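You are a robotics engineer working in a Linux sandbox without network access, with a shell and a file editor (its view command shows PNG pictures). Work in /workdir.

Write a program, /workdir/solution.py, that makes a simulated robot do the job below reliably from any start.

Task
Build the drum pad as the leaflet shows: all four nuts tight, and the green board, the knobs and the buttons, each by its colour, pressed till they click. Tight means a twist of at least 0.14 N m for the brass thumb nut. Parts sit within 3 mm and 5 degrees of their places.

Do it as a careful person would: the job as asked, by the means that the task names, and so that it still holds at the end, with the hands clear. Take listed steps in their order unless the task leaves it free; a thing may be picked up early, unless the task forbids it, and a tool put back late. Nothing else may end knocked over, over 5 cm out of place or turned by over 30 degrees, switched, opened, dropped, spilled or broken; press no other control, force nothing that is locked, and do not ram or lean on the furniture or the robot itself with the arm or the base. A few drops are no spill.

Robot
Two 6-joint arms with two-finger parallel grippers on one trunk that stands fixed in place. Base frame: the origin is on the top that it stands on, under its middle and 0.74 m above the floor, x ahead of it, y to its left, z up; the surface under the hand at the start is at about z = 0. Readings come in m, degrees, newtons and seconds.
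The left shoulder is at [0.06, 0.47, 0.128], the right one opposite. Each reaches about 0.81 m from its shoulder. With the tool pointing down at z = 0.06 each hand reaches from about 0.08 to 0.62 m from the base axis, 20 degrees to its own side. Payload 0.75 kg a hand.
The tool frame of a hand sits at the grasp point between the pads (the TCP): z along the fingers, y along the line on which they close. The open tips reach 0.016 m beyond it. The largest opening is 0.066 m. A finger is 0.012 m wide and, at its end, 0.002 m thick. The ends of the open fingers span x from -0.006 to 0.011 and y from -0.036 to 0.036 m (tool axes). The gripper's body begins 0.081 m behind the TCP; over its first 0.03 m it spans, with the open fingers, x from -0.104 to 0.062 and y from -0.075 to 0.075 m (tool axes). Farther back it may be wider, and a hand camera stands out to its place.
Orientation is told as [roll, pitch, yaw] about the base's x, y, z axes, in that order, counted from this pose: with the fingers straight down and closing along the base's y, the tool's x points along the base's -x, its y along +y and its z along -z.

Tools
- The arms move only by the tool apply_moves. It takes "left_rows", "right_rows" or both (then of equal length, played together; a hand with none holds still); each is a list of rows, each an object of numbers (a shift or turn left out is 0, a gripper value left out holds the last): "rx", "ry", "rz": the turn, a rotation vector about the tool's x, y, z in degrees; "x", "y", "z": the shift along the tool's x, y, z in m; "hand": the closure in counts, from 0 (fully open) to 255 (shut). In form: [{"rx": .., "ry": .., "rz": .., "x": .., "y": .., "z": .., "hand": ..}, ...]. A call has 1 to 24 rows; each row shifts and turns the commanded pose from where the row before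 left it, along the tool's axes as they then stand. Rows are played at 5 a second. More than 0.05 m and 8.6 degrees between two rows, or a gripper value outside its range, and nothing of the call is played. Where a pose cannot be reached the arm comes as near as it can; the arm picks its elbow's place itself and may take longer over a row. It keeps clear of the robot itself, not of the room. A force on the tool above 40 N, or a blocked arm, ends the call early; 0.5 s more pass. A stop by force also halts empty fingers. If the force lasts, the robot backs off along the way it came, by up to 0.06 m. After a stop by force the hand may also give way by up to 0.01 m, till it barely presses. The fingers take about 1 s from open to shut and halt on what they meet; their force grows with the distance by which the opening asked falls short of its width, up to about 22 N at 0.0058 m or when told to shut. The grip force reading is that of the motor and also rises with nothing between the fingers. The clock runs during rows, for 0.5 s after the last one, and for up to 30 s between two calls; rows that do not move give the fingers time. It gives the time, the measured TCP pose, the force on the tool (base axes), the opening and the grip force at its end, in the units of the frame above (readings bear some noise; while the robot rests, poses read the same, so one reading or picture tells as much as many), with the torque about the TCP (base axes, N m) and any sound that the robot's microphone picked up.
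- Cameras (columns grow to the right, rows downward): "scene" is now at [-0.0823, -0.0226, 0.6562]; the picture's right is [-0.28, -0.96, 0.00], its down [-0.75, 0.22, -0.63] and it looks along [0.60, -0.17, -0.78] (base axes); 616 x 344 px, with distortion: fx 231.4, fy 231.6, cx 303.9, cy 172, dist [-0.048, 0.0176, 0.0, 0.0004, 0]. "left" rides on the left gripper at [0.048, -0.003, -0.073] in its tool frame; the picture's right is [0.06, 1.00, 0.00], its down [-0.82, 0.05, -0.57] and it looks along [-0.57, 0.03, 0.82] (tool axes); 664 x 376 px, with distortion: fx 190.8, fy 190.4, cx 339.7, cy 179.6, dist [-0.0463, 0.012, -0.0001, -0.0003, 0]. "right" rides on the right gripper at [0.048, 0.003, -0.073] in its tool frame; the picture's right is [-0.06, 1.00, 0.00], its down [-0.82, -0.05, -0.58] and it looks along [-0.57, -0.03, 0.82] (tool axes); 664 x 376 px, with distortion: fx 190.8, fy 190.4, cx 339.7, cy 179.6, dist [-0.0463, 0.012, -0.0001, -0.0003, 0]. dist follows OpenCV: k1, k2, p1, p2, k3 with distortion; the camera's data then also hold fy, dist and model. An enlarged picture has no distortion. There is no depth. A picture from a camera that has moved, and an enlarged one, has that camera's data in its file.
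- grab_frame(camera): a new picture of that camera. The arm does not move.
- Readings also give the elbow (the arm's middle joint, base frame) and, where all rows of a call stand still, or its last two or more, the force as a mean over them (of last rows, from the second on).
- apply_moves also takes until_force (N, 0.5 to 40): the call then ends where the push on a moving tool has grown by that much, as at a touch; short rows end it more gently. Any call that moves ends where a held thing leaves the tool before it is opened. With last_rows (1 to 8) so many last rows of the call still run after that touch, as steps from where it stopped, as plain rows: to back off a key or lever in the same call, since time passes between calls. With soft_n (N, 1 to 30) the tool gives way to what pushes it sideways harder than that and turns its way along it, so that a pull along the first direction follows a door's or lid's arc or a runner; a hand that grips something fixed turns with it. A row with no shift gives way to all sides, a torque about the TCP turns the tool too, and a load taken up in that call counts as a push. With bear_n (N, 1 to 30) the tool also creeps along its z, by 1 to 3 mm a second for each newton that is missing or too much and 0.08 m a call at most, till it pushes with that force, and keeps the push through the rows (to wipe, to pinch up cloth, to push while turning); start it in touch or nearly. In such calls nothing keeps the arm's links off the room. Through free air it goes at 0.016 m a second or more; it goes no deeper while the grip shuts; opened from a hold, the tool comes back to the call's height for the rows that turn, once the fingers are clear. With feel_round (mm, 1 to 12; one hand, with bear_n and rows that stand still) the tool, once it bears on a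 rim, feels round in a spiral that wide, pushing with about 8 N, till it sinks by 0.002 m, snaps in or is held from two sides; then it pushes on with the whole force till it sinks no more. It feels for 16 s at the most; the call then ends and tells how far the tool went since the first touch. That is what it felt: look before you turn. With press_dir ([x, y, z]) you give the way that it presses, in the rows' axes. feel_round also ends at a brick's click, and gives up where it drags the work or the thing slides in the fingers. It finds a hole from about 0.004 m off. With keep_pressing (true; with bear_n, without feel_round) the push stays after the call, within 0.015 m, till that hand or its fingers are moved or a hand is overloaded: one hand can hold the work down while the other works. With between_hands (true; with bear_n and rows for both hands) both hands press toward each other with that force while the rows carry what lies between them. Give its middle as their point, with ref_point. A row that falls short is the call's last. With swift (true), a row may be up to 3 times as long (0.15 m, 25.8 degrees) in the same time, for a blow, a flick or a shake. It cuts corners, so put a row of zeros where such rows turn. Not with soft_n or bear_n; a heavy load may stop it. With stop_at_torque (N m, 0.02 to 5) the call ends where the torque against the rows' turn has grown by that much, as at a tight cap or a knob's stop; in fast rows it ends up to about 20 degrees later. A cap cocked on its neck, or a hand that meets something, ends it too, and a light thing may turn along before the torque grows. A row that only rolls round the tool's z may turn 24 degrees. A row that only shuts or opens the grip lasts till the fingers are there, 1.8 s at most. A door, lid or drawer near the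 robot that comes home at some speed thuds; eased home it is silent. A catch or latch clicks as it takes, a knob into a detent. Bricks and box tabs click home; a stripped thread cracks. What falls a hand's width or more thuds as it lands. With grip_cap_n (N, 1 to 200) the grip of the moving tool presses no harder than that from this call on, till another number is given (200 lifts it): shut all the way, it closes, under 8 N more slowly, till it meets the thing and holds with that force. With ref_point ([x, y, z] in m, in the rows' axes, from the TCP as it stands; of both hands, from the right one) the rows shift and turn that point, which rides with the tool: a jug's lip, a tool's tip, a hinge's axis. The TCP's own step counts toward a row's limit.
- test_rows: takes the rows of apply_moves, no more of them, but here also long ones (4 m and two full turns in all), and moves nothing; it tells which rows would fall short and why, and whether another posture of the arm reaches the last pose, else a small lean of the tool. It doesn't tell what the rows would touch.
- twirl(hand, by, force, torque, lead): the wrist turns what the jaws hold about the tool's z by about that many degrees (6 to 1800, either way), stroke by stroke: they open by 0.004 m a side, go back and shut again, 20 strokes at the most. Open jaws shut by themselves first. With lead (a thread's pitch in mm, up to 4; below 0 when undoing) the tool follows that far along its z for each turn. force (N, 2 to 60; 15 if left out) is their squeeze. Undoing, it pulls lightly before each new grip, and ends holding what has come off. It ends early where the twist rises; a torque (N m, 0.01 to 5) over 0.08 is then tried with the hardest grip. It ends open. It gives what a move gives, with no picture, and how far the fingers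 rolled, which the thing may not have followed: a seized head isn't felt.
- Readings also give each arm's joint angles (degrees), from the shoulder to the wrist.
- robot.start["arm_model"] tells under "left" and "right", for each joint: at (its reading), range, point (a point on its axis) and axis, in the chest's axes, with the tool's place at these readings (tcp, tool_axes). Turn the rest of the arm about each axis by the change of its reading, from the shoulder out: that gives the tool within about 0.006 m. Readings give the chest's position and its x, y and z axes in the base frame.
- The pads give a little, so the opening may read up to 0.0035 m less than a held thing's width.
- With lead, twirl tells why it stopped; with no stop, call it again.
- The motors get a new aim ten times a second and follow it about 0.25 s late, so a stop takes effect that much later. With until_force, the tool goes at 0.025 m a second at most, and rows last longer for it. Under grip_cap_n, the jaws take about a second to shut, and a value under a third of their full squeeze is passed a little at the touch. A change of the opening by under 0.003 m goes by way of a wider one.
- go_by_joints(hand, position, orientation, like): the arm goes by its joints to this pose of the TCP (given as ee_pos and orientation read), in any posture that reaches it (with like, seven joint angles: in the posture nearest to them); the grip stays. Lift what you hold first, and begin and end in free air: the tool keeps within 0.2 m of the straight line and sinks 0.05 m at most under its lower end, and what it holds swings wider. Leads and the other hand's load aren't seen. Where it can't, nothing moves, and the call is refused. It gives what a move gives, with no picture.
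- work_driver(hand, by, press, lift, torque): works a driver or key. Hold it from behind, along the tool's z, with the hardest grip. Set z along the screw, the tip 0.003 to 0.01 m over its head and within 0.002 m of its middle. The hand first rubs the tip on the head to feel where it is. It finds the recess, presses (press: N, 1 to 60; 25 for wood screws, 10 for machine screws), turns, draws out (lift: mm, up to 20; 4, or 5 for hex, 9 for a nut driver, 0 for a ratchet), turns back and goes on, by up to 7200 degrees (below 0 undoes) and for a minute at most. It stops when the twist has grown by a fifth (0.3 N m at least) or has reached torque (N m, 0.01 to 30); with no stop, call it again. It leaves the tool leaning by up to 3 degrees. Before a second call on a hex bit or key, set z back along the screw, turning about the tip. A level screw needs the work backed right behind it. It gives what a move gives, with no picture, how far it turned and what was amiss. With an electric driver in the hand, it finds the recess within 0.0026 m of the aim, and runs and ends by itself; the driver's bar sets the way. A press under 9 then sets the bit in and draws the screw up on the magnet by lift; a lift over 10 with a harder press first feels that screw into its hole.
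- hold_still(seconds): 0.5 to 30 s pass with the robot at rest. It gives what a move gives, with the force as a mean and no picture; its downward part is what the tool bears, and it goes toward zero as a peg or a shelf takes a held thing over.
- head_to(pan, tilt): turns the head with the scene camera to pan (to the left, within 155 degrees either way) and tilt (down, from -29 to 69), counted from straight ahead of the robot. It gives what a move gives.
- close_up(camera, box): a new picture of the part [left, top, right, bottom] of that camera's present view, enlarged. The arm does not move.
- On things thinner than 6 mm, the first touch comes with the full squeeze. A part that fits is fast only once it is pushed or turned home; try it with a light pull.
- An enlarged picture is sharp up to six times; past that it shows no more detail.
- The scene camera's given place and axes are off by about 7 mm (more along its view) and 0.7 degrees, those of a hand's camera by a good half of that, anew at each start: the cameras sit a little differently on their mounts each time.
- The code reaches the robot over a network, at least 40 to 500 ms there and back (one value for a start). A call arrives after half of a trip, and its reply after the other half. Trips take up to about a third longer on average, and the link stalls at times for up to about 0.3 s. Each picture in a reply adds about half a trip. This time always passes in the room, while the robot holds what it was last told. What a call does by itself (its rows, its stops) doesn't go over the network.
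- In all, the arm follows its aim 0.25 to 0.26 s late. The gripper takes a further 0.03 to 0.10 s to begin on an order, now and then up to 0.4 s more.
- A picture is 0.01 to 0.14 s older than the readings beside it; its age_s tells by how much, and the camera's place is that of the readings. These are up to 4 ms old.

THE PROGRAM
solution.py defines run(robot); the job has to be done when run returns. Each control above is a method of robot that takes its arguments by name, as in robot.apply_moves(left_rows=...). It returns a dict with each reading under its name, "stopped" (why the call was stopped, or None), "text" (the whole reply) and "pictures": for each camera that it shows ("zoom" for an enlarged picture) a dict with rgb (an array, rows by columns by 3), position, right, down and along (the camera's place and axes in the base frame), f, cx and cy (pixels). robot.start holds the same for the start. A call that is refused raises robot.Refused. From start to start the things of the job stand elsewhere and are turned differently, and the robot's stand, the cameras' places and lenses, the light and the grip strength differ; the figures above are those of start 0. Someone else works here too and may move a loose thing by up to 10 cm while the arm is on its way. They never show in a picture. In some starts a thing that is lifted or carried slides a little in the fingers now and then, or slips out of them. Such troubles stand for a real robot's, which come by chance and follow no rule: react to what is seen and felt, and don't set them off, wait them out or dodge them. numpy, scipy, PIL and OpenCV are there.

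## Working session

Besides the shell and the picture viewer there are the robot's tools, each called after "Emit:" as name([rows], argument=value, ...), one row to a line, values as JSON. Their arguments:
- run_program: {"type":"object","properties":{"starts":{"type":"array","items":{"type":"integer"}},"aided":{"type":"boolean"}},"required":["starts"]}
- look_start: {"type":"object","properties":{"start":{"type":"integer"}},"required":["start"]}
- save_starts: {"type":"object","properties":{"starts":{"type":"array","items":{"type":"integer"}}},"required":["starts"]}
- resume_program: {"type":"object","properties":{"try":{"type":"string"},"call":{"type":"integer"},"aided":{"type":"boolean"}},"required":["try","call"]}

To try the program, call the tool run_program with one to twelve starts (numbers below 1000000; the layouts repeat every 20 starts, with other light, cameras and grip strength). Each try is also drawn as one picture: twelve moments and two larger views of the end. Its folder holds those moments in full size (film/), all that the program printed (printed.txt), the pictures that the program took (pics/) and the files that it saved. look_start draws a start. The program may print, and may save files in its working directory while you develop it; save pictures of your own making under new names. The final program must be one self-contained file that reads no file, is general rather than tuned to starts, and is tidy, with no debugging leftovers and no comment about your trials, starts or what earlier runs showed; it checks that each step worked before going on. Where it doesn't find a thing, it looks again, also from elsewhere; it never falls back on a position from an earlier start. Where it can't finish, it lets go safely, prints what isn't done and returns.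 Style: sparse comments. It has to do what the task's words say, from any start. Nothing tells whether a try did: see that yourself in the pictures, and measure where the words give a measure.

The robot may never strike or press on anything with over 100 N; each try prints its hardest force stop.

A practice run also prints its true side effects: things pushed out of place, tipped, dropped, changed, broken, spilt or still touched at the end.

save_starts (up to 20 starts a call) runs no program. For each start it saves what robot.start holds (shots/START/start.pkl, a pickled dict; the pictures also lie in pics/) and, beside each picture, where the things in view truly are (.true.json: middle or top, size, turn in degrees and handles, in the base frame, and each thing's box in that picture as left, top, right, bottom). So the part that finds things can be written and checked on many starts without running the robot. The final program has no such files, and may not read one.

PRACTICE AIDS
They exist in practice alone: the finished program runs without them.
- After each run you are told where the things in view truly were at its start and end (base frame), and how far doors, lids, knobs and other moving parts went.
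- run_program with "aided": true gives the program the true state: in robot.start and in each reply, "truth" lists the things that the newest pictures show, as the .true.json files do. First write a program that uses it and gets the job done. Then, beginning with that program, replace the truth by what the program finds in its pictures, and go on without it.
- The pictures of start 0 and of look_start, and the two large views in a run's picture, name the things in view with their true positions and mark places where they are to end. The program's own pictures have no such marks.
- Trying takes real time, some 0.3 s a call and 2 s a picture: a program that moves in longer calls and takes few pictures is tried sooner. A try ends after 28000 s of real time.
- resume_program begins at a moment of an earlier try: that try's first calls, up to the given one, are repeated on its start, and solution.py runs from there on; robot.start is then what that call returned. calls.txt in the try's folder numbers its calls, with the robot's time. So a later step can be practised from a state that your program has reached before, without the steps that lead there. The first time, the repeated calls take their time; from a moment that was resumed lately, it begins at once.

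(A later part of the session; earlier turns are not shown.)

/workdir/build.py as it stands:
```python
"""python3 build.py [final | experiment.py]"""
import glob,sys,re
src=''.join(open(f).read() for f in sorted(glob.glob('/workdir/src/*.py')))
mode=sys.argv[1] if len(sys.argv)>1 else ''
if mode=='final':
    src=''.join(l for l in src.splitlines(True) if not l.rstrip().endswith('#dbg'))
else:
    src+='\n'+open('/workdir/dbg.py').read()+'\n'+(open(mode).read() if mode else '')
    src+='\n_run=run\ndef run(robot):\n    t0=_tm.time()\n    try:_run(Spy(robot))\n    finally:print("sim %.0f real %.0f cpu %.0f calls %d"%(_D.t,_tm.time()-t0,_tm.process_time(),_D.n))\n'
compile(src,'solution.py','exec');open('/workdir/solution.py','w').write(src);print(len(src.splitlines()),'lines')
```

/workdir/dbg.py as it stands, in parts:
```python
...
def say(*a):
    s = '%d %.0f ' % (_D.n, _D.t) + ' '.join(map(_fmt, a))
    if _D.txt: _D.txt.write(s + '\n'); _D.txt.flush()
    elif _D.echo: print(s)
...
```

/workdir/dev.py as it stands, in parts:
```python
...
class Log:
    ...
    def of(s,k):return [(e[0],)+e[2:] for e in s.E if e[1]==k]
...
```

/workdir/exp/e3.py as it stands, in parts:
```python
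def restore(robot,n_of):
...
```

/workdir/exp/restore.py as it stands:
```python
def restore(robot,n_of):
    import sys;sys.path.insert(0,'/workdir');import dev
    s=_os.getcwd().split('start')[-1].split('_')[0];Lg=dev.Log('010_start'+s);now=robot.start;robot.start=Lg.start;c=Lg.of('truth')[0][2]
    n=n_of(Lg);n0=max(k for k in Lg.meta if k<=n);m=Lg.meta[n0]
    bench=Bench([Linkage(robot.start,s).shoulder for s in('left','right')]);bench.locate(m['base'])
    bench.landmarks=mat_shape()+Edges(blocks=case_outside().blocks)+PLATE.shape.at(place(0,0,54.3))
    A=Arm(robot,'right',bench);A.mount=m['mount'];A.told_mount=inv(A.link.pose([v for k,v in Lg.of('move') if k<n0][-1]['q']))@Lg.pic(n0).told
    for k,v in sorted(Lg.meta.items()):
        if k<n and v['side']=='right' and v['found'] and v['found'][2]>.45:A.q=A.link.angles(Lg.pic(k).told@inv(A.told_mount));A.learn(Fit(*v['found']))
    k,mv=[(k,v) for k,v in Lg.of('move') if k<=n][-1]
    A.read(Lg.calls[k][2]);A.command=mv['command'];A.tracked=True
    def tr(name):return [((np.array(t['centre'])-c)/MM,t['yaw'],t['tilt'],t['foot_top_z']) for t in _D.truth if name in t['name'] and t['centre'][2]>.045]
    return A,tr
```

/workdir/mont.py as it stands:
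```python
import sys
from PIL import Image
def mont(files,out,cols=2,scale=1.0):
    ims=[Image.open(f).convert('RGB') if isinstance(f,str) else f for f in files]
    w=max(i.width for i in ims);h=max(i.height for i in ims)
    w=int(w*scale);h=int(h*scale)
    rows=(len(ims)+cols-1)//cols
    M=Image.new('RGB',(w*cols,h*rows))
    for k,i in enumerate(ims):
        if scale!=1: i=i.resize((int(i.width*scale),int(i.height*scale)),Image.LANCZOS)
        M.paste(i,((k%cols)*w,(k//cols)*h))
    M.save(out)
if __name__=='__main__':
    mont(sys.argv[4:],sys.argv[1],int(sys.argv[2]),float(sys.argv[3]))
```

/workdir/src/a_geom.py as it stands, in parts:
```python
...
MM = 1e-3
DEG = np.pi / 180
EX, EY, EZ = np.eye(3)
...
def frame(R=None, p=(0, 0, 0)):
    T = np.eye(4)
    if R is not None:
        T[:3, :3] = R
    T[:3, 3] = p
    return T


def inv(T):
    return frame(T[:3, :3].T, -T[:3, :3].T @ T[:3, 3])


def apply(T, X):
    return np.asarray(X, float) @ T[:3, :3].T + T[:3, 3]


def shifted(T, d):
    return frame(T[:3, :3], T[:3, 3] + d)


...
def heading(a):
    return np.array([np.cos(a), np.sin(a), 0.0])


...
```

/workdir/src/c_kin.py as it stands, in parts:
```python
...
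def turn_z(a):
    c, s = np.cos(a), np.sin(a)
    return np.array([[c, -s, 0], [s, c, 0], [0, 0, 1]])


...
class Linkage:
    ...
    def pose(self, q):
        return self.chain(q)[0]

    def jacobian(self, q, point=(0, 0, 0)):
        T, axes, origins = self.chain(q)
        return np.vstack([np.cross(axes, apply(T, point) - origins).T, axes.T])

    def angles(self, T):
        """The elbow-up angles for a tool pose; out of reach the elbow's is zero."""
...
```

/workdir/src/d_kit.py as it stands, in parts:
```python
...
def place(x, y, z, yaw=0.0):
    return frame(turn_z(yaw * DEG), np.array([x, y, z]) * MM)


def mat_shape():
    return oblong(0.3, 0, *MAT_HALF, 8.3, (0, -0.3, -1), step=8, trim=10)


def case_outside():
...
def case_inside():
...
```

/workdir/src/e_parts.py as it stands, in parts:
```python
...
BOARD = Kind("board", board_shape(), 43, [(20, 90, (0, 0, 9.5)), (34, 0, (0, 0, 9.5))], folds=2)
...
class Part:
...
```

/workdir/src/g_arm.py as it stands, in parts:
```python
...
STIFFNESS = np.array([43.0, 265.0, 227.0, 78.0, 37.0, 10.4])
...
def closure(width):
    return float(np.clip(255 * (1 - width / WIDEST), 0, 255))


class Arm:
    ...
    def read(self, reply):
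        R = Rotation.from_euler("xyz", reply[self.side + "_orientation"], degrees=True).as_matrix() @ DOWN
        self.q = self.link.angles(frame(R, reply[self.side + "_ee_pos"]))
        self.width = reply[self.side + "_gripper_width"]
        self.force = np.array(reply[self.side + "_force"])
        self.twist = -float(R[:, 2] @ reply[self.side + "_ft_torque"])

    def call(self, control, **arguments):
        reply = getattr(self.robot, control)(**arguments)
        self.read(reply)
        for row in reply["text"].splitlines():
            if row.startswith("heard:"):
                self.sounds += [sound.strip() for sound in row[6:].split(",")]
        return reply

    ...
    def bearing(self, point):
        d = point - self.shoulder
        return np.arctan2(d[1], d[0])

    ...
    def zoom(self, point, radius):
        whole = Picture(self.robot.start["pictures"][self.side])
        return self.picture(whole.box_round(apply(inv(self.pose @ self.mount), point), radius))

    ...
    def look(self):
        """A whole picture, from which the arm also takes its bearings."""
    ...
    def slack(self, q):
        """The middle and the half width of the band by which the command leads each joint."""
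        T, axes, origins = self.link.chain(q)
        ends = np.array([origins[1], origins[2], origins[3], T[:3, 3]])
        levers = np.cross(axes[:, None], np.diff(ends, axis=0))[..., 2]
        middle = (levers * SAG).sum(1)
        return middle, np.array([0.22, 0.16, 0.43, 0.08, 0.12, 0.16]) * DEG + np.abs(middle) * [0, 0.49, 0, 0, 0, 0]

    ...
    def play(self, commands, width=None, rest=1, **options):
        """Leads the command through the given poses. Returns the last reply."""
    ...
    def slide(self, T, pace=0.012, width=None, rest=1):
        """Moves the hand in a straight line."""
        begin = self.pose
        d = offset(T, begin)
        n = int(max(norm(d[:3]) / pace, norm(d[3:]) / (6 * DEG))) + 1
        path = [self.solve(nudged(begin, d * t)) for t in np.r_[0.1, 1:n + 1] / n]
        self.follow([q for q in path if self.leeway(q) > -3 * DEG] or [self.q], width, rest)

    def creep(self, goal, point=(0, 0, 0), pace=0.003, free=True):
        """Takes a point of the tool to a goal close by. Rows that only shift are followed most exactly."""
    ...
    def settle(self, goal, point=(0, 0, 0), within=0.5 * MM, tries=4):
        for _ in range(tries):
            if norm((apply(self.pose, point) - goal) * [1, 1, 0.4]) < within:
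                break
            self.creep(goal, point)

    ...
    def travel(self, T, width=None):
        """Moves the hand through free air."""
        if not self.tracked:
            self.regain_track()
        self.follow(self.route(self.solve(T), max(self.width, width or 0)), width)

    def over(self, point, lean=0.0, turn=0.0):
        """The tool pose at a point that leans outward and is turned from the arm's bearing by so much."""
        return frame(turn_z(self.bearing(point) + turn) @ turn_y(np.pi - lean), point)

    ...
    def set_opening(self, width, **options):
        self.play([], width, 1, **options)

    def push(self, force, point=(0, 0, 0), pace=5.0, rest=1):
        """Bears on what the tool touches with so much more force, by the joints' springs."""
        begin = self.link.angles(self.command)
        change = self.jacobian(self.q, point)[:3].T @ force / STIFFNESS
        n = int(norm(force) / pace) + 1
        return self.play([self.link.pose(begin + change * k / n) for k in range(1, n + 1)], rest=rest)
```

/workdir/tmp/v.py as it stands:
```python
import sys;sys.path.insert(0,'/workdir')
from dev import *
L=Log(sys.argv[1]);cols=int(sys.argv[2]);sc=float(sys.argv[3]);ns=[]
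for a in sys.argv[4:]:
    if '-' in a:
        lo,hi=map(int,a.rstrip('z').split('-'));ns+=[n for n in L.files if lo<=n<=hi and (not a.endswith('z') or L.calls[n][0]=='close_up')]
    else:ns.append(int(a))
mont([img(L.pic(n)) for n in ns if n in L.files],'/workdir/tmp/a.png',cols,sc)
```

```bash
cd /workdir && python3 - <<'E'
from dev import *
L=Log('013_start14')
print(L.calls[31][2]['text'])
for n in range(3,37):
    r=L.calls[n][2];print(n,r['right_joint angles'],r['right_ft_torque'])
E
cat exp/restore.py > exp/e3.py; cat >> exp/e3.py <<'E'
def run(robot):
    A,tr=restore(robot,lambda Lg:218)
    import dev;Lg=dev.Log('012_start14');A.read(Lg.calls[18][2]);A.command=dict(Lg.of('move'))[18]['command']
    def show(r,*a):
        say(*a,'nut in tool',apply(inv(A.pose),(-.065,-.085,.066))/MM,A.q[5]/DEG,'lag %.2f'%((A.link.angles(A.command)-A.q)[5]/DEG),'twist %.3f'%A.twist,A.width/MM,r['right_grip_force'],A.force,*tr('nut')[0][:2],tr('plate')[0][1])
    def roll(d,pre=None,step=23.9,rest=3,**k):
        n=int(abs(d)/step)+1
        rows=([{'hand':closure(pre)}] if pre is not None else [])+[{'rz':d/n}]*n+[{'x':0}]*rest
        r=A.call('apply_moves',right_rows=rows,**k);A.command=A.command@frame(turn_z(d*DEG));show(r,'roll',d)
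        return r['stopped']
    roll(320,0,grip_cap_n=12);roll(-220,.031)
    A.look();A.settle(np.array([-.065,-.085,.066]),np.array([4,0,9.5])*MM)
    roll(40,0,grip_cap_n=200);A.zoom(np.array([-.065,-.085,.066]),.02)
    for i in range(3):show(A.call('hold_still',seconds=1.5),'hold')
    for i in range(30):
        roll(4,rest=0)
        if i%6==5:show(A.call('hold_still',seconds=1.5),'hold');A.zoom(np.array([-.065,-.085,.066]),.02)
E
python3 build.py exp/e3.py
```

```text
t: 433.4
left_ee_pos: [0.3129, 0.537, 0.2358]
left_orientation: [-0.8, 1.1, 15.8]
left_force: [0.5, 0.6, 0.7]
left_mean force: [-0.09, 0.38, -0.08]
left_ft_torque: [0.01, 0.0, 0.0]
left_gripper_width: 0.0324
left_grip_force: 0.0
left_joint angles: [-15.5, -17.7, 0.0, 107.0, 0.8, 91.8, 0.4]
left_elbow: [0.0272, 0.4609, 0.432]
right_ee_pos: [0.2701, -0.0367, 0.0769]
right_orientation: [2.9, 2.1, 44.2]
right_force: [0.0, 1.4, -0.4]
right_mean force: [0.11, 1.22, 0.62]
right_ft_torque: [-0.06, -0.01, 0.17]
right_gripper_width: 0.0204
right_grip_force: 25.0
right_joint angles: [62.7, 29.0, 0.0, 77.5, 3.5, 74.6, 17.5]
right_elbow: [0.151, -0.294, 0.361]
right joints allow a turn about the tool's z of: [150.0, -190.0]
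chest position: [-0.0001, 0.0, 0.1281]
chest axes: [[1.0, 0.0, 0.0], [0.0, 1.0, 0.0], [0.0, 0.0, 1.0]]
head pan, tilt: [-5.1, 56.1]
3 [62.7, 29.1, 0.0, 77.2, 3.7, 74.2, -100.1] [0.25, -0.04, 0.1]
4 [62.8, 29.2, 0.0, 77.2, 3.7, 74.2, -92.0] [0.16, 0.0, 0.06]
5 [62.8, 29.2, 0.0, 77.2, 3.7, 74.1, -84.0] [0.27, -0.02, 0.09]
6 [62.8, 29.2, 0.0, 77.1, 3.6, 74.1, -76.2] [-0.03, 0.09, 0.09]
7 [62.8, 29.2, 0.0, 77.1, 3.6, 74.1, -68.1] [0.27, -0.15, 0.13]
8 [62.7, 29.2, 0.0, 77.1, 3.5, 74.2, -60.2] [0.11, -0.17, 0.1]
9 [62.6, 29.2, 0.0, 77.1, 3.4, 74.4, -52.1] [0.18, -0.18, 0.12]
10 [62.6, 29.2, 0.0, 77.1, 3.4, 74.5, -44.0] [0.0, 0.05, 0.14]
11 [62.5, 29.2, 0.0, 77.1, 3.4, 74.6, -36.2] [0.16, -0.15, 0.15]
12 [62.5, 29.2, 0.0, 77.1, 3.3, 74.8, -27.8] [-0.06, 0.09, 0.09]
13 [62.6, 29.2, 0.0, 77.1, 3.3, 75.1, -20.1] [0.02, -0.05, 0.1]
14 [62.6, 29.2, 0.0, 77.2, 3.4, 75.4, -12.0] [-0.21, -0.07, 0.08]
15 [62.6, 29.1, 0.0, 77.2, 3.5, 75.6, -4.3] [-0.09, -0.01, 0.18]
16 [62.7, 29.1, 0.0, 77.3, 3.5, 75.7, 3.9] [-0.17, 0.13, 0.15]
17 [62.8, 29.1, 0.0, 77.3, 3.5, 75.6, 12.0] [-0.2, 0.08, 0.05]
18 [62.8, 29.1, 0.0, 77.4, 3.5, 75.3, 15.9] [-0.18, 0.14, 0.1]
19 [62.8, 29.1, 0.0, 77.4, 3.5, 75.3, 14.1] [-0.03, 0.07, -0.13]
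20 [62.1, 29.2, 0.0, 77.2, 3.0, 74.3, -86.2] [0.09, -0.23, -0.09]
21 [63.0, 29.1, 0.0, 77.3, 4.0, 75.6, 41.3] [0.09, -0.04, -0.08]
22 [63.0, 29.1, 0.0, 77.3, 4.0, 75.6, 41.1] [-0.09, 0.05, -0.04]
23 [62.8, 29.1, 0.0, 77.3, 4.0, 75.6, 40.7] [-0.11, 0.02, -0.07]
24 [62.8, 29.1, 0.0, 77.3, 3.7, 74.8, 40.8] [-0.02, 0.16, 0.05]
25 [62.8, 29.0, 0.0, 77.4, 3.5, 74.5, 40.8] [-0.06, 0.06, 0.09]
26 [62.7, 29.0, 0.0, 77.4, 3.4, 74.7, 11.4] [0.1, -0.05, -0.06]
27 [62.7, 29.0, 0.0, 77.5, 3.5, 74.5, 12.5] [0.09, -0.09, 0.07]
28 [62.7, 29.0, 0.0, 77.4, 3.5, 74.6, 13.6] [0.11, -0.07, 0.06]
29 [62.7, 29.0, 0.0, 77.4, 3.5, 74.6, 14.6] [0.21, -0.03, 0.11]
30 [62.7, 29.0, 0.0, 77.4, 3.5, 74.6, 15.5] [-0.09, -0.02, 0.15]
31 [62.7, 29.0, 0.0, 77.5, 3.5, 74.6, 17.5] [-0.06, -0.01, 0.17]
32 [62.7, 29.0, 0.0, 77.5, 3.5, 74.7, 19.5] [0.2, 0.02, 0.09]
33 [62.7, 29.0, 0.0, 77.5, 3.6, 74.7, 22.6] [0.03, 0.1, 0.13]
34 [62.7, 29.0, 0.0, 77.5, 3.6, 74.7, 26.6] [0.05, 0.03, 0.15]
35 [62.8, 29.0, 0.0, 77.4, 3.8, 74.9, 32.7] [0.18, 0.0, 0.14]
36 [62.6, 29.0, 0.0, 77.5, 3.5, 74.5, 32.8] [-0.05, 0.04, 0.07]
1135 lines
```

Emit:
resume_program(try="012_start14", call=236, aided=true)

```text
start 14: the program ran to its end; ended at 435 s after 50 calls; force stops 0; side effects: pad plate is still touched; pad nut3 is still touched; picture: runs/014_start14/film.png
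truly, at the start (base frame, m): block battery middle [0.364, -0.132, 0.017], turned -172.0 degrees; small loudspeaker middle [0.347, -0.26, 0.017], turned -85.0 degrees; top plate middle [0.34, 0.282, 0.029], turned -90.0 degrees; encoder board middle [0.491, -0.134, 0.038], turned 86.0 degrees; brass thumb nut middle [0.146, 0.179, 0.007], turned -96.0 degrees; brass thumb nut middle [0.211, 0.032, 0.016], turned -70.0 degrees; brass thumb nut middle [0.138, -0.08, 0.007], turned -4.0 degrees; brass thumb nut middle [0.174, -0.031, 0.016], turned 79.0 degrees; yellow arcade button middle [0.21, -0.23, 0.023], turned 110.0 degrees; green arcade button middle [0.289, -0.096, 0.023], turned -26.0 degrees; yellow arcade button middle [0.272, -0.265, 0.023], turned 171.0 degrees; red arcade button middle [0.267, -0.169, 0.023], turned -101.0 degrees; blue arcade button middle [0.111, -0.225, 0.014], turned 177.0 degrees; red arcade button middle [0.229, -0.083, 0.023], turned 169.0 degrees; encoder knob middle [0.37, -0.08, 0.018], turned -33.0 degrees; encoder knob middle [0.313, -0.169, 0.018], turned 106.0 degrees
truly, at the end (base frame, m): block battery middle [0.31, 0.012, 0.029], turned -90.0 degrees; small loudspeaker middle [0.421, -0.249, 0.017], turned -82.0 degrees; top plate middle [0.339, 0.05, 0.063], turned -90.0 degrees; encoder board middle [0.375, 0.05, 0.049], turned 91.0 degrees; brass thumb nut middle [0.146, 0.179, 0.007], turned -96.0 degrees; brass thumb nut middle [0.211, 0.032, 0.016], turned -70.0 degrees; brass thumb nut middle [0.138, -0.08, 0.007], turned -4.0 degrees; brass thumb nut middle [0.274, -0.035, 0.064], turned 21.0 degrees; yellow arcade button middle [0.21, -0.23, 0.023], turned 110.0 degrees; green arcade button middle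 [0.333, 0.051, 0.056], turned -20.0 degrees; yellow arcade button middle [0.272, -0.265, 0.023], turned 171.0 degrees; red arcade button middle [0.267, -0.169, 0.023], turned -101.0 degrees; blue arcade button middle [0.111, -0.225, 0.014], turned 177.0 degrees; red arcade button middle [0.229, -0.083, 0.023], turned 169.0 degrees; encoder knob middle [0.313, -0.169, 0.018], turned 106.0 degrees; walnut case middle [0.34, 0.05, 0.038], turned -90.0 degrees
sim 435 real 303 cpu 1 calls 50
```

```bash
cd /workdir; cat runs/014_start14/say.txt;  python3 tmp/v.py 014_start14 3 0.7 1-60z
```

```text
1 376 roll 320 nut in tool [0.2 -2.4 8.1] 159.46 lag 0.49 twist 0.093 20.90 11.80 [2.1 4.7 -0.2] [-65.0 -85.0 65.0] 161.00 -90.00
2 380 roll -220 nut in tool [-3.0 -2.1 8.1] -60.01 lag -0.04 twist -0.050 31.00 0.10 [0.2 -0.9 -0.7] [-65.0 -85.0 65.0] 161.00 -90.00
3 380 look right 1.68 0.80 120.92 [1.2 -0.9 0.3 -0.0 0.5 -0.0] True
4 382   creep [-2.8 7.1 0.7] miss [1.1 -0.0 1.5]
5 383   creep [-1.1 0.0 -1.5] miss [-0.2 0.2 0.2]
6 386 roll 40 nut in tool [4.7 -0.5 8.5] -19.48 lag 0.49 twist 0.094 20.60 25.20 [1.7 0.8 -0.7] [-65.0 -85.0 65.0] 126.00 -90.00
8 388 hold nut in tool [4.7 -0.5 8.5] -19.35 lag 0.36 twist 0.033 20.60 25.30 [1.6 0.9 0.0] [-65.0 -85.0 65.0] 126.00 -90.00
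9 390 hold nut in tool [4.7 -0.5 8.5] -19.35 lag 0.36 twist 0.061 20.60 25.00 [2.5 1.9 -0.4] [-65.0 -85.0 65.0] 126.00 -90.00
10 393 hold nut in tool [4.7 -0.5 8.5] -19.35 lag 0.36 twist 0.024 20.60 24.90 [1.8 0.6 0.1] [-65.0 -85.0 65.0] 126.00 -90.00
11 394 roll 4 nut in tool [4.7 -0.5 8.5] -15.67 lag 0.67 twist 0.084 20.60 25.10 [4.5 5.1 0.8] [-65.0 -85.0 65.0] 122.00 -90.00
12 394 roll 4 nut in tool [4.5 -0.6 8.3] -11.50 lag 0.51 twist 0.122 20.60 24.50 [3.3 1.3 -0.4] [-65.0 -85.0 65.0] 118.00 -90.00
13 396 roll 4 nut in tool [4.5 -0.7 8.3] -7.17 lag 0.18 twist 0.143 20.60 24.60 [1.7 0.1 -0.4] [-65.0 -85.0 65.0] 114.00 -90.00
14 396 roll 4 nut in tool [4.8 -0.7 8.4] -3.51 lag 0.52 twist 0.084 20.50 25.20 [5.2 2.7 1.8] [-65.0 -85.0 65.0] 111.00 -90.00
15 398 roll 4 nut in tool [4.8 -0.7 8.4] 0.14 lag 0.87 twist 0.123 20.50 24.80 [4.6 6.0 0.5] [-65.0 -85.0 65.0] 107.00 -90.00
16 398 roll 4 nut in tool [4.9 -0.7 8.4] 4.72 lag 0.28 twist 0.078 20.50 25.30 [2.9 1.1 0.2] [-65.0 -85.0 65.0] 103.00 -90.00
17 401 hold nut in tool [4.9 -0.8 8.4] 4.73 lag 0.27 twist 0.107 20.50 24.50 [2.6 1.0 0.4] [-65.0 -85.0 65.0] 103.00 -90.00
19 402 roll 4 nut in tool [5.0 -0.8 8.4] 8.17 lag 0.84 twist 0.119 20.50 25.10 [5.9 5.4 2.2] [-65.0 -85.0 65.0] 99.00 -90.00
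20 403 roll 4 nut in tool [5.0 -0.9 8.3] 12.72 lag 0.29 twist 0.098 20.50 24.90 [5.9 4.7 3.0] [-65.0 -85.0 65.0] 95.00 -90.00
21 404 roll 4 nut in tool [5.0 -1.1 8.4] 16.35 lag 0.66 twist 0.108 20.50 25.30 [3.9 2.0 0.2] [-65.0 -85.0 65.0] 91.00 -90.00
22 405 roll 4 nut in tool [5.0 -1.2 8.4] 20.38 lag 0.63 twist 0.076 20.50 24.70 [4.5 0.3 0.9] [-65.0 -85.0 65.0] 87.00 -90.00
23 406 roll 4 nut in tool [5.0 -1.3 8.3] 24.33 lag 0.68 twist 0.126 20.50 25.10 [3.8 -1.5 -0.2] [-65.0 -85.0 65.0] 84.00 -90.00
24 407 roll 4 nut in tool [5.0 -1.2 8.2] 28.45 lag 0.56 twist 0.113 20.60 24.40 [5.6 2.2 1.6] [-65.0 -85.0 65.0] 79.00 -90.00
25 409 hold nut in tool [4.9 -1.3 8.2] 28.56 lag 0.45 twist 0.097 20.60 24.90 [4.6 3.1 1.8] [-65.0 -85.0 65.0] 79.00 -90.00
27 410 roll 4 nut in tool [4.9 -1.3 8.2] 32.19 lag 0.82 twist 0.177 20.60 24.80 [3.2 0.0 -0.4] [-65.0 -85.0 65.0] 76.00 -90.00
28 411 roll 4 nut in tool [5.0 -1.5 8.3] 36.56 lag 0.45 twist 0.136 20.60 24.90 [4.8 2.1 2.5] [-65.0 -85.0 65.0] 72.00 -90.00
29 412 roll 4 nut in tool [5.0 -1.5 8.3] 40.26 lag 0.75 twist 0.160 20.60 24.60 [1.2 -4.1 -0.4] [-65.0 -85.0 65.0] 68.00 -90.00
30 413 roll 4 nut in tool [5.0 -1.6 8.4] 44.65 lag 0.35 twist 0.109 20.60 25.00 [2.4 -2.2 0.2] [-65.0 -85.0 64.0] 64.00 -90.00
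31 414 roll 4 nut in tool [5.0 -1.7 8.4] 48.34 lag 0.67 twist 0.191 20.60 24.60 [4.1 0.5 0.8] [-65.0 -85.0 64.0] 60.00 -90.00
32 415 roll 4 nut in tool [5.1 -1.7 8.5] 52.53 lag 0.48 twist 0.188 20.60 25.60 [4.2 0.1 1.0] [-65.0 -85.0 64.0] 56.00 -90.00
33 418 hold nut in tool [5.1 -1.8 8.5] 52.83 lag 0.18 twist 0.116 20.60 25.10 [5.6 1.4 1.9] [-65.0 -85.0 64.0] 56.00 -90.00
35 419 roll 4 nut in tool [5.0 -1.9 8.4] 56.16 lag 0.85 twist 0.206 20.60 24.60 [2.8 -2.1 0.3] [-65.0 -85.0 64.0] 53.00 -90.00
36 420 roll 4 nut in tool [5.0 -2.0 8.4] 60.33 lag 0.67 twist 0.200 20.60 25.40 [4.8 1.3 3.4] [-66.0 -85.0 64.0] 49.00 -90.00
37 421 roll 4 nut in tool [4.9 -2.2 8.4] 64.34 lag 0.67 twist 0.170 20.60 24.40 [5.1 -0.2 3.3] [-66.0 -85.0 64.0] 45.00 -90.00
38 422 roll 4 nut in tool [4.8 -2.3 8.4] 68.26 lag 0.75 twist 0.231 20.60 25.10 [2.5 -2.5 1.7] [-66.0 -85.0 64.0] 42.00 -90.00
39 423 roll 4 nut in tool [4.5 -2.2 8.4] 72.31 lag 0.70 twist 0.297 20.60 24.80 [0.7 -3.9 1.8] [-66.0 -85.0 64.0] 39.00 -90.00
40 424 roll 4 nut in tool [4.0 -2.3 8.5] 76.24 lag 0.77 twist 0.326 20.80 24.80 [1.0 -4.2 0.5] [-66.0 -85.0 64.0] 39.00 -90.00
41 426 hold nut in tool [4.0 -2.5 8.6] 76.64 lag 0.37 twist 0.155 20.80 25.00 [1.7 -3.2 0.7] [-66.0 -85.0 64.0] 38.00 -90.00
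43 428 roll 4 nut in tool [3.9 -2.5 8.7] 80.22 lag 0.79 twist 0.222 20.80 25.30 [0.9 -4.5 1.7] [-66.0 -85.0 64.0] 35.00 -90.00
44 428 roll 4 nut in tool [3.8 -2.6 8.7] 84.22 lag 0.78 twist 0.230 20.80 25.20 [0.5 -6.3 0.5] [-66.0 -85.0 64.0] 31.00 -90.00
45 429 roll 4 nut in tool [3.7 -2.8 8.7] 87.97 lag 1.04 twist 0.317 20.80 25.20 [2.0 -2.6 6.1] [-66.0 -85.0 64.0] 27.00 -90.00
46 431 roll 4 nut in tool [3.4 -2.8 8.5] 92.17 lag 0.84 twist 0.284 20.90 25.20 [2.9 -2.4 5.7] [-66.0 -85.0 64.0] 24.00 -90.00
47 432 roll 4 nut in tool [3.0 -2.8 8.5] 95.99 lag 1.01 twist 0.314 21.00 25.30 [1.3 -2.6 4.2] [-66.0 -85.0 64.0] 22.00 -90.00
48 432 roll 4 nut in tool [2.3 -2.6 8.4] 100.31 lag 0.70 twist 0.248 21.10 25.00 [2.0 -0.7 3.0] [-66.0 -85.0 64.0] 21.00 -90.00
49 435 hold nut in tool [2.2 -2.6 8.4] 100.51 lag 0.50 twist 0.122 21.00 25.20 [2.7 -1.7 3.4] [-66.0 -85.0 64.0] 21.00 -90.00
```

View /workdir/tmp/a.png

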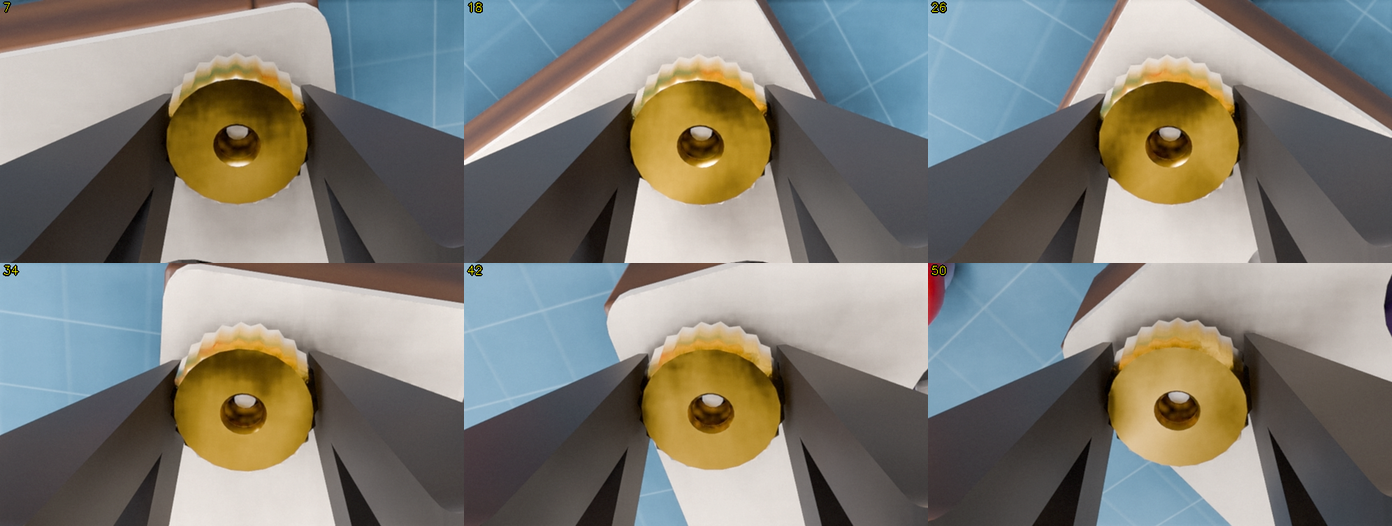

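```bash
cd /workdir && cat exp/restore.py > exp/e3.py; cat >> exp/e3.py <<'E'
def run(robot):
    A,tr=restore(robot,lambda Lg:184 if Lg.run.endswith('14') else 183)
    A.set_opening(.032);A.slide(shifted(A.pose,EZ*.03));say(*tr('knob')[0],*tr('board')[0])
    tip=np.array([1.,0,16])*MM;p=np.array((36,-52,78))*MM;T=A.over(p,5*DEG)@frame(None,-tip)
    A.travel(shifted(T,EZ*.02));A.look();A.slide(shifted(T,EZ*.004),width=0.,rest=3);A.settle(p+EZ*.002,tip,within=.001)
    A.creep(p-EZ*.0005,tip,free=False)
    for f in(2,2,2,2,2,3,3,4,5):A.push(-EZ*f,tip);say('push',(apply(A.pose,tip)-p)/MM,A.force,*tr('knob')[0],*tr('board')[0])
    A.push(EZ*25,tip,10);A.slide(shifted(T,EZ*.04),width=.04);A.zoom(p,.03);say(*tr('knob')[0],*tr('board')[0])
    p=np.array((36,52,67))*MM;tip=np.array([3.,0,14])*MM;T=A.over(p,20*DEG)@frame(None,-tip);d=T[:3,1]
    A.travel(shifted(T,EZ*.03),.02);A.look();A.slide(T,rest=2);A.settle(p,tip,within=.001);A.set_opening(0)
    for i in range(8):A.push(-EX*1.5,tip);say('side',(apply(A.pose,tip)-p)/MM,A.force,*tr('board')[0],*tr('plate')[0])
E
python3 build.py exp/e3.py
```

```text
1129 lines
```

Emit:
resume_program(try="010_start14", call=184, aided=true)

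```text
start 14: the program ran to its end; ended at 308 s after 34 calls; force stops 0; side effects: pad circuit is still touched; picture: runs/015_start14/film.png
truly, at the start (base frame, m): block battery middle [0.364, -0.132, 0.017], turned -172.0 degrees; small loudspeaker middle [0.347, -0.26, 0.017], turned -85.0 degrees; top plate middle [0.34, 0.282, 0.029], turned -90.0 degrees; encoder board middle [0.491, -0.134, 0.038], turned 86.0 degrees; brass thumb nut middle [0.146, 0.179, 0.007], turned -96.0 degrees; brass thumb nut middle [0.211, 0.032, 0.016], turned -70.0 degrees; brass thumb nut middle [0.138, -0.08, 0.007], turned -4.0 degrees; brass thumb nut middle [0.174, -0.031, 0.016], turned 79.0 degrees; yellow arcade button middle [0.21, -0.23, 0.023], turned 110.0 degrees; green arcade button middle [0.289, -0.096, 0.023], turned -26.0 degrees; yellow arcade button middle [0.272, -0.265, 0.023], turned 171.0 degrees; red arcade button middle [0.267, -0.169, 0.023], turned -101.0 degrees; blue arcade button middle [0.111, -0.225, 0.014], turned 177.0 degrees; red arcade button middle [0.229, -0.083, 0.023], turned 169.0 degrees; encoder knob middle [0.37, -0.08, 0.018], turned -33.0 degrees; encoder knob middle [0.313, -0.169, 0.018], turned 106.0 degrees
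truly, at the end (base frame, m): block battery middle [0.302, 0.013, 0.029], turned -83.0 degrees; top plate middle [0.326, 0.055, 0.065], turned -83.0 degrees; encoder board middle [0.36, 0.061, 0.059], turned 97.0 degrees; brass thumb nut middle [0.146, 0.179, 0.007], turned -96.0 degrees; brass thumb nut middle [0.211, 0.032, 0.016], turned -70.0 degrees; brass thumb nut middle [0.138, -0.08, 0.007], turned -4.0 degrees; brass thumb nut middle [0.174, -0.031, 0.016], turned 79.0 degrees; yellow arcade button middle [0.21, -0.23, 0.023], turned 110.0 degrees; green arcade button middle [0.321, 0.055, 0.058], turned -14.0 degrees; red arcade button middle [0.267, -0.169, 0.023], turned -101.0 degrees; blue arcade button middle [0.111, -0.225, 0.014], turned 177.0 degrees; red arcade button middle [0.229, -0.083, 0.023], turned 169.0 degrees; encoder knob middle [0.363, 0.008, 0.076], turned -22.0 degrees; encoder knob middle [0.313, -0.169, 0.018], turned 106.0 degrees; walnut case middle [0.327, 0.054, 0.038], turned -83.0 degrees; drum pad project board middle [0.34, 0.05, 0.011], turned -90.0 degrees
sim 308 real 92 cpu 1 calls 34
```

```bash
cd /workdir; cat runs/015_start14/say.txt
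```

```text
2 268 [36.0 -52.0 69.0] -28.00 0 [0.061, 0.078] [36.0 0.0 49.0] 90.00 0 [0.027, 0.071]
4 270 look right 1.58 0.77 238.83 [-0.4 -0.0 -0.3 0.1 -0.2 -0.0] True
6 274   creep [0.4 -0.5 -4.2] miss [0.5 -0.4 -1.5]
7 275   creep [-0.5 0.4 -1.0] miss [0.6 -0.5 1.0]
8 276 push [0.2 -1.6 -0.1] [2.3 3.0 -0.1] [36.0 -53.0 69.0] -28.00 5 [0.06, 0.079] [36.0 0.0 49.0] 90.00 0 [0.027, 0.071]
9 277 push [-0.3 -1.2 -0.5] [5.0 8.5 2.8] [36.0 -53.0 69.0] -28.00 5 [0.06, 0.078] [36.0 0.0 49.0] 90.00 0 [0.027, 0.071]
10 278 push [-1.1 -2.3 -1.4] [-0.2 0.7 0.1] [36.0 -53.0 68.0] -28.00 4 [0.059, 0.077] [36.0 0.0 49.0] 90.00 0 [0.027, 0.071]
11 280 push [-1.2 -2.5 -1.7] [2.3 3.6 3.1] [36.0 -53.0 68.0] -28.00 4 [0.059, 0.077] [36.0 0.0 49.0] 90.00 0 [0.027, 0.071]
12 281    > apply_moves heard: snap, pop
12 281 push [-1.1 -2.8 -1.5] [-1.6 -2.1 4.7] [36.0 -53.0 68.0] -28.00 3 [0.059, 0.077] [36.0 0.0 49.0] 90.00 0 [0.027, 0.071]
13 282 push [-0.8 -3.7 -1.7] [-1.1 -1.4 5.4] [36.0 -54.0 68.0] -28.00 4 [0.059, 0.077] [36.0 -1.0 50.0] 90.00 1 [0.027, 0.073]
14 283 push [-1.0 -3.9 -1.7] [-4.2 -5.4 6.9] [36.0 -54.0 68.0] -28.00 4 [0.059, 0.078] [36.0 -1.0 50.0] 90.00 2 [0.027, 0.074]
15 284 push [-0.8 -3.6 -1.9] [1.3 1.2 14.8] [36.0 -54.0 68.0] -28.00 4 [0.059, 0.077] [36.0 -1.0 50.0] 90.00 1 [0.027, 0.073]
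16 286 push [-1.1 -3.6 -2.1] [3.8 5.4 19.7] [36.0 -54.0 68.0] -28.00 4 [0.059, 0.077] [36.0 -1.0 50.0] 90.00 1 [0.027, 0.073]
19 289 [36.0 -52.0 69.0] -28.00 0 [0.061, 0.078] [36.0 0.0 50.0] 90.00 0 [0.028, 0.072]
21 291 look right 1.64 0.82 188.85 [-1.2 -2.3 -1.0 0.2 0.1 -0.2] True
23 295   creep [-1.1 1.1 1.2] miss [0.2 -1.4 -1.0]
24 296   creep [-0.2 1.4 1.0] miss [0.2 1.0 2.4]
25 298   creep [-0.2 -1.0 -2.4] miss [-0.3 0.3 -1.4]
27 300 side [-2.7 -0.7 0.7] [1.9 -2.1 -3.1] [36.0 0.0 54.0] 91.00 1 [0.032, 0.076] [0.0 -1.0 63.0] -90.00 0 [0.055, 0.071]
28 301 side [-3.6 -0.1 0.7] [9.7 9.7 1.1] [35.0 0.0 54.0] 91.00 2 [0.031, 0.076] [0.0 -1.0 63.0] -90.00 0 [0.055, 0.071]
29 302 side [-4.2 0.4 0.5] [14.4 10.2 1.9] [35.0 0.0 54.0] 91.00 3 [0.031, 0.076] [0.0 -1.0 63.0] -89.00 0 [0.055, 0.071]
30 304 side [-5.8 0.3 8.8] [1.9 -14.2 -4.7] [33.0 1.0 60.0] 90.00 5 [0.035, 0.085] [-1.0 0.0 65.0] -90.00 1 [0.055, 0.074]
31 305 side [-6.2 1.6 5.8] [10.8 -2.5 -1.5] [33.0 2.0 58.0] 90.00 6 [0.033, 0.083] [-1.0 1.0 63.0] -90.00 0 [0.055, 0.071]
32 306 side [-6.7 1.7 5.7] [19.4 9.8 3.9] [33.0 2.0 58.0] 90.00 7 [0.032, 0.083] [-1.0 1.0 63.0] -90.00 0 [0.055, 0.071]
33 307 side [-26.4 8.8 8.8] [6.8 -9.3 -0.1] [20.0 10.0 59.0] 97.00 9 [0.032, 0.086] [-14.0 5.0 65.0] -83.00 1 [0.055, 0.075]
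34 308 side [-26.8 9.0 8.9] [17.0 1.8 2.8] [20.0 11.0 59.0] 97.00 9 [0.032, 0.086] [-14.0 5.0 65.0] -83.00 1 [0.055, 0.075]
```

```bash
cd /workdir && cat exp/restore.py > exp/e3.py; cat >> exp/e3.py <<'E'
def run(robot):
    A,tr=restore(robot,lambda Lg:59)
    A.bench.landmarks=mat_shape()+case_outside()+case_inside();A.bench.parts=[Part(BOARD,place(36,0,27.5))]
    tip=np.array([3.,0,16])*MM
    def go(p,lean=0):
        p=np.array(p)*MM;T=A.over(p,lean*DEG)@frame(None,-tip)
        A.travel(shifted(T,EZ*.03),.04);A.look();A.slide(shifted(T,EZ*.004),width=0.,rest=3);A.settle(p+EZ*.002,tip,within=.0007);return p,T
    def rep(w,p):say(w,(apply(A.pose,tip)-p)/MM,np.array(A.call('hold_still',seconds=.5)['right_force']),*tr('encoder board')[0])
    def resnap():
        p,T=go((36,0,42));A.sounds=[]
        for i in range(6):
            A.play([shifted(A.command,-EZ*.004)]);rep('centre',p)
            if A.sounds:break
        A.slide(shifted(T,EZ*.04));A.sounds=[]
    p,T=go((36,-52,70.5))
    A.creep(p-EZ*.0005,tip,free=False)
    for i in range(10):
        A.play([shifted(A.command,-EZ*.002)]);rep('shaft top',p)
        if A.sounds:break
    A.slide(shifted(T,EZ*.02))
    if A.sounds:resnap()
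    for s in(1,-1):
        d=s*heading(A.bearing(p)-np.pi/2)
        p2,T=go(np.array((36,-52,64))-8*d)
        for i in range(14):
            A.play([shifted(A.command,d*.002)]);rep('side',p)
            if A.sounds:break
        A.slide(shifted(T,EZ*.002));A.slide(shifted(T,EZ*.03))
        if A.sounds:resnap()
E
python3 build.py exp/e3.py
```

```text
1147 lines
```

Emit:
resume_program(try="010_start14", call=59, aided=true)

```text
start 14: the program ran to its end; ended at 208 s after 96 calls; force stops 0; side effects: none; picture: runs/016_start14/film.png
truly, at the start (base frame, m): block battery middle [0.364, -0.132, 0.017], turned -172.0 degrees; small loudspeaker middle [0.347, -0.26, 0.017], turned -85.0 degrees; top plate middle [0.34, 0.282, 0.029], turned -90.0 degrees; encoder board middle [0.491, -0.134, 0.038], turned 86.0 degrees; brass thumb nut middle [0.146, 0.179, 0.007], turned -96.0 degrees; brass thumb nut middle [0.211, 0.032, 0.016], turned -70.0 degrees; brass thumb nut middle [0.138, -0.08, 0.007], turned -4.0 degrees; brass thumb nut middle [0.174, -0.031, 0.016], turned 79.0 degrees; yellow arcade button middle [0.21, -0.23, 0.023], turned 110.0 degrees; green arcade button middle [0.289, -0.096, 0.023], turned -26.0 degrees; yellow arcade button middle [0.272, -0.265, 0.023], turned 171.0 degrees; red arcade button middle [0.267, -0.169, 0.023], turned -101.0 degrees; blue arcade button middle [0.111, -0.225, 0.014], turned 177.0 degrees; red arcade button middle [0.229, -0.083, 0.023], turned 169.0 degrees; encoder knob middle [0.37, -0.08, 0.018], turned -33.0 degrees; encoder knob middle [0.313, -0.169, 0.018], turned 106.0 degrees
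truly, at the end (base frame, m): block battery middle [0.364, -0.132, 0.017], turned -172.0 degrees; small loudspeaker middle [0.347, -0.26, 0.017], turned -85.0 degrees; top plate middle [0.34, 0.282, 0.029], turned -90.0 degrees; encoder board middle [0.376, 0.05, 0.049], turned 90.0 degrees; brass thumb nut middle [0.146, 0.179, 0.007], turned -96.0 degrees; brass thumb nut middle [0.211, 0.032, 0.016], turned -70.0 degrees; brass thumb nut middle [0.138, -0.08, 0.007], turned -4.0 degrees; brass thumb nut middle [0.174, -0.031, 0.016], turned 79.0 degrees; yellow arcade button middle [0.21, -0.23, 0.023], turned 110.0 degrees; green arcade button middle [0.289, -0.096, 0.023], turned -26.0 degrees; yellow arcade button middle [0.272, -0.265, 0.023], turned 171.0 degrees; red arcade button middle [0.267, -0.169, 0.023], turned -101.0 degrees; blue arcade button middle [0.111, -0.225, 0.014], turned 177.0 degrees; red arcade button middle [0.229, -0.083, 0.023], turned 169.0 degrees; encoder knob middle [0.37, -0.08, 0.018], turned -33.0 degrees; encoder knob middle [0.313, -0.169, 0.018], turned 106.0 degrees
sim 208 real 161 cpu 1 calls 96
```

```bash
cd /workdir; cat runs/016_start14/say.txt
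```

```text
2 89 look right 1.77 0.96 333.56 [-0.3 -0.2 -0.0 -0.1 0.0 -0.1] True
4 93   creep [-0.4 0.8 -0.7] miss [0.1 -0.7 1.1]
5 94   creep [-0.1 0.7 -1.1] miss [0.3 -0.2 1.2]
6 96   creep [-0.3 0.2 -3.7] miss [0.5 1.5 0.9]
8 98 shaft top [0.4 1.7 0.3] [8.5 10.8 3.3] [36.0 0.0 49.0] 90.00 0 [0.027, 0.071]
10 101 shaft top [0.4 1.7 0.3] [5.6 7.5 2.5] [36.0 0.0 49.0] 90.00 0 [0.027, 0.071]
12 103 shaft top [0.4 1.7 0.3] [6.6 8.0 5.8] [36.0 0.0 49.0] 90.00 0 [0.027, 0.071]
14 106 shaft top [0.4 1.7 0.2] [6.6 6.7 6.0] [36.0 0.0 49.0] 90.00 0 [0.027, 0.071]
16 108 shaft top [0.4 1.8 0.2] [5.2 7.1 7.5] [36.0 0.0 49.0] 90.00 0 [0.027, 0.071]
18 110 shaft top [0.4 1.8 0.2] [5.2 6.1 8.1] [36.0 0.0 49.0] 90.00 0 [0.027, 0.071]
20 113 shaft top [0.4 1.9 0.1] [1.4 0.4 6.4] [36.0 0.0 49.0] 90.00 0 [0.027, 0.071]
22 115 shaft top [0.4 1.9 0.1] [4.3 4.5 11.0] [36.0 0.0 49.0] 90.00 0 [0.027, 0.071]
24 118 shaft top [0.5 1.9 0.1] [-3.1 -5.4 6.2] [36.0 0.0 49.0] 90.00 0 [0.027, 0.071]
26 120 shaft top [0.5 2.1 0.1] [0.0 -1.1 10.3] [36.0 0.0 49.0] 90.00 0 [0.027, 0.071]
29 123 look right 1.55 0.96 321.62 [0.1 -0.3 -0.1 -0.0 0.0 -0.1] True
31 127   creep [-0.1 0.6 -1.0] miss [0.2 -0.3 0.6]
33 129 side [-6.5 4.3 -3.7] [4.4 6.3 0.1] [36.0 0.0 49.0] 90.00 0 [0.027, 0.071]
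35 132 side [-6.5 4.4 -3.3] [0.4 0.5 -0.8] [36.0 0.0 49.0] 90.00 0 [0.027, 0.071]
37 134 side [-6.6 4.3 -3.1] [3.1 5.3 -0.9] [36.0 0.0 49.0] 90.00 0 [0.027, 0.071]
39 137 side [-5.7 4.0 -2.4] [1.1 3.7 -1.0] [36.0 0.0 49.0] 90.00 0 [0.027, 0.071]
41 139 side [-3.8 3.1 -2.3] [2.9 4.0 -0.6] [36.0 0.0 49.0] 90.00 0 [0.027, 0.071]
43 142 side [-3.6 2.9 -2.0] [3.0 5.7 0.3] [36.0 0.0 49.0] 90.00 0 [0.027, 0.071]
45 144 side [-3.7 2.4 -1.6] [0.8 3.7 -0.4] [36.0 0.0 49.0] 90.00 0 [0.027, 0.071]
47 146 side [-3.6 2.4 -1.4] [3.9 7.9 0.3] [36.0 0.0 49.0] 90.00 0 [0.027, 0.071]
49 149 side [-3.6 2.2 -1.2] [1.9 5.4 0.5] [36.0 0.0 49.0] 90.00 0 [0.027, 0.071]
51 151 side [-3.6 1.5 -0.8] [-2.8 0.3 0.5] [36.0 0.0 49.0] 90.00 0 [0.027, 0.071]
53 154 side [-2.9 1.7 -0.3] [-0.3 3.3 0.9] [36.0 0.0 49.0] 90.00 0 [0.027, 0.071]
55 156 side [8.2 -6.3 0.3] [-1.3 -1.6 -0.8] [36.0 0.0 49.0] 90.00 0 [0.027, 0.071]
57 158 side [9.3 -6.1 0.3] [5.2 6.0 1.6] [36.0 0.0 49.0] 90.00 0 [0.027, 0.071]
59 161 side [9.9 -6.7 2.2] [1.0 1.2 0.1] [36.0 0.0 49.0] 90.00 0 [0.027, 0.071]
63 166 look right 1.54 0.96 322.05 [-0.0 0.0 0.2 -0.0 -0.0 -0.0] True
65 170   creep [1.9 -0.2 0.0] miss [-0.8 -1.5 1.0]
66 171   creep [0.8 1.5 -1.0] miss [0.2 -0.3 0.8]
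68 174 side [7.2 -4.0 -3.3] [-4.3 -5.5 -1.2] [36.0 0.0 49.0] 90.00 0 [0.027, 0.071]
70 176 side [7.2 -3.8 -3.1] [-3.0 -5.4 0.0] [36.0 0.0 49.0] 90.00 0 [0.027, 0.071]
72 178 side [6.8 -3.2 -1.6] [-5.6 -8.0 -1.4] [36.0 0.0 49.0] 90.00 0 [0.027, 0.071]
74 181 side [4.9 -1.6 -1.5] [0.6 0.5 0.6] [36.0 0.0 49.0] 90.00 0 [0.027, 0.071]
76 183 side [4.3 -0.5 -1.6] [2.7 2.9 0.9] [36.0 0.0 49.0] 90.00 0 [0.027, 0.071]
78 186 side [3.9 -0.9 -1.7] [-3.6 -7.7 -0.4] [36.0 0.0 49.0] 90.00 0 [0.027, 0.071]
80 188 side [4.1 -0.5 -1.6] [0.4 -1.8 0.6] [36.0 0.0 49.0] 90.00 0 [0.027, 0.071]
82 190 side [4.0 -0.5 -1.6] [2.4 0.0 1.0] [36.0 0.0 49.0] 90.00 0 [0.027, 0.071]
84 193 side [4.3 -0.2 -1.7] [3.0 0.6 1.7] [36.0 0.0 49.0] 90.00 0 [0.027, 0.071]
86 195 side [4.2 -0.2 -1.8] [0.7 -4.4 -0.5] [36.0 0.0 49.0] 90.00 0 [0.027, 0.071]
88 198 side [4.1 -0.1 -1.9] [4.2 1.1 0.5] [36.0 0.0 49.0] 90.00 0 [0.027, 0.071]
90 200 side [4.1 -0.1 -1.8] [6.4 2.0 1.7] [36.0 0.0 49.0] 90.00 0 [0.027, 0.071]
92 202 side [4.1 -0.1 -1.9] [7.5 3.4 2.3] [36.0 0.0 49.0] 90.00 0 [0.027, 0.071]
94 205 side [4.0 -0.1 -1.9] [6.6 1.8 2.8] [36.0 0.0 49.0] 90.00 0 [0.027, 0.071]
```

```bash
cd /workdir && cat exp/restore.py > exp/e3.py; cat >> exp/e3.py <<'E'
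def run(robot):
    A,tr=restore(robot,lambda Lg:184 if Lg.run.endswith('14') else 183)
    A.set_opening(.032);A.slide(shifted(A.pose,EZ*.03));say(*tr('knob')[0],*tr('board')[0])
    tip=np.array([3.,0,16])*MM;p=np.array((36,-52,78))*MM;T=A.over(p,0*DEG)@frame(None,-tip)
    A.travel(shifted(T,EZ*.02));A.look();A.slide(shifted(T,EZ*.006),width=0.,rest=3);A.settle(p+EZ*.003,tip,within=.001)
    q=A.q.copy();mid,half=A.slack(q);qc=q+mid+A.bias;qc[1]+=half[1];r=-A.jacobian(q,tip)[2]
    for i in range(18):
        qc[1]+=.0012/r[1]
        f=max(0,(qc[1]-mid[1]-half[1]-A.bias[1]-A.q[1])*STIFFNESS[1]/r[1])
        A.play([A.link.pose(qc+f*r/STIFFNESS*[0,0,1,1,1,0])],rest=1);say('push',f,(apply(A.pose,tip)-p)/MM,(A.q-q)/DEG*10,A.force,*tr('knob')[0],*tr('board')[0])
        if f>10:break
    A.slide(shifted(T,EZ*.04),width=.04);A.zoom(p,.03);say(*tr('knob')[0],*tr('board')[0])
E
python3 build.py exp/e3.py
```

```text
1130 lines
```

Emit:
resume_program(try="010_start14", call=184, aided=true)

```text
start 14: the program ran to its end; ended at 290 s after 20 calls; force stops 0; side effects: none; picture: runs/017_start14/film.png
truly, at the start (base frame, m): block battery middle [0.364, -0.132, 0.017], turned -172.0 degrees; small loudspeaker middle [0.347, -0.26, 0.017], turned -85.0 degrees; top plate middle [0.34, 0.282, 0.029], turned -90.0 degrees; encoder board middle [0.491, -0.134, 0.038], turned 86.0 degrees; brass thumb nut middle [0.146, 0.179, 0.007], turned -96.0 degrees; brass thumb nut middle [0.211, 0.032, 0.016], turned -70.0 degrees; brass thumb nut middle [0.138, -0.08, 0.007], turned -4.0 degrees; brass thumb nut middle [0.174, -0.031, 0.016], turned 79.0 degrees; yellow arcade button middle [0.21, -0.23, 0.023], turned 110.0 degrees; green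 arcade button middle [0.289, -0.096, 0.023], turned -26.0 degrees; yellow arcade button middle [0.272, -0.265, 0.023], turned 171.0 degrees; red arcade button middle [0.267, -0.169, 0.023], turned -101.0 degrees; blue arcade button middle [0.111, -0.225, 0.014], turned 177.0 degrees; red arcade button middle [0.229, -0.083, 0.023], turned 169.0 degrees; encoder knob middle [0.37, -0.08, 0.018], turned -33.0 degrees; encoder knob middle [0.313, -0.169, 0.018], turned 106.0 degrees
truly, at the end (base frame, m): block battery middle [0.31, 0.012, 0.029], turned -90.0 degrees; small loudspeaker middle [0.422, -0.25, 0.017], turned -82.0 degrees; top plate middle [0.341, 0.049, 0.063], turned -90.0 degrees; encoder board middle [0.376, 0.05, 0.05], turned 91.0 degrees; brass thumb nut middle [0.146, 0.179, 0.007], turned -96.0 degrees; brass thumb nut middle [0.211, 0.032, 0.016], turned -70.0 degrees; brass thumb nut middle [0.138, -0.08, 0.007], turned -4.0 degrees; brass thumb nut middle [0.174, -0.031, 0.016], turned 79.0 degrees; yellow arcade button middle [0.21, -0.23, 0.023], turned 110.0 degrees; green arcade button middle [0.336, 0.05, 0.056], turned -20.0 degrees; yellow arcade button middle [0.272, -0.265, 0.023], turned 171.0 degrees; red arcade button middle [0.267, -0.169, 0.023], turned -101.0 degrees; blue arcade button middle [0.111, -0.225, 0.014], turned 177.0 degrees; red arcade button middle [0.229, -0.083, 0.023], turned 169.0 degrees; encoder knob middle [0.377, -0.002, 0.069], turned -28.0 degrees; encoder knob middle [0.313, -0.169, 0.018], turned 106.0 degrees
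sim 290 real 47 cpu 1 calls 20
```

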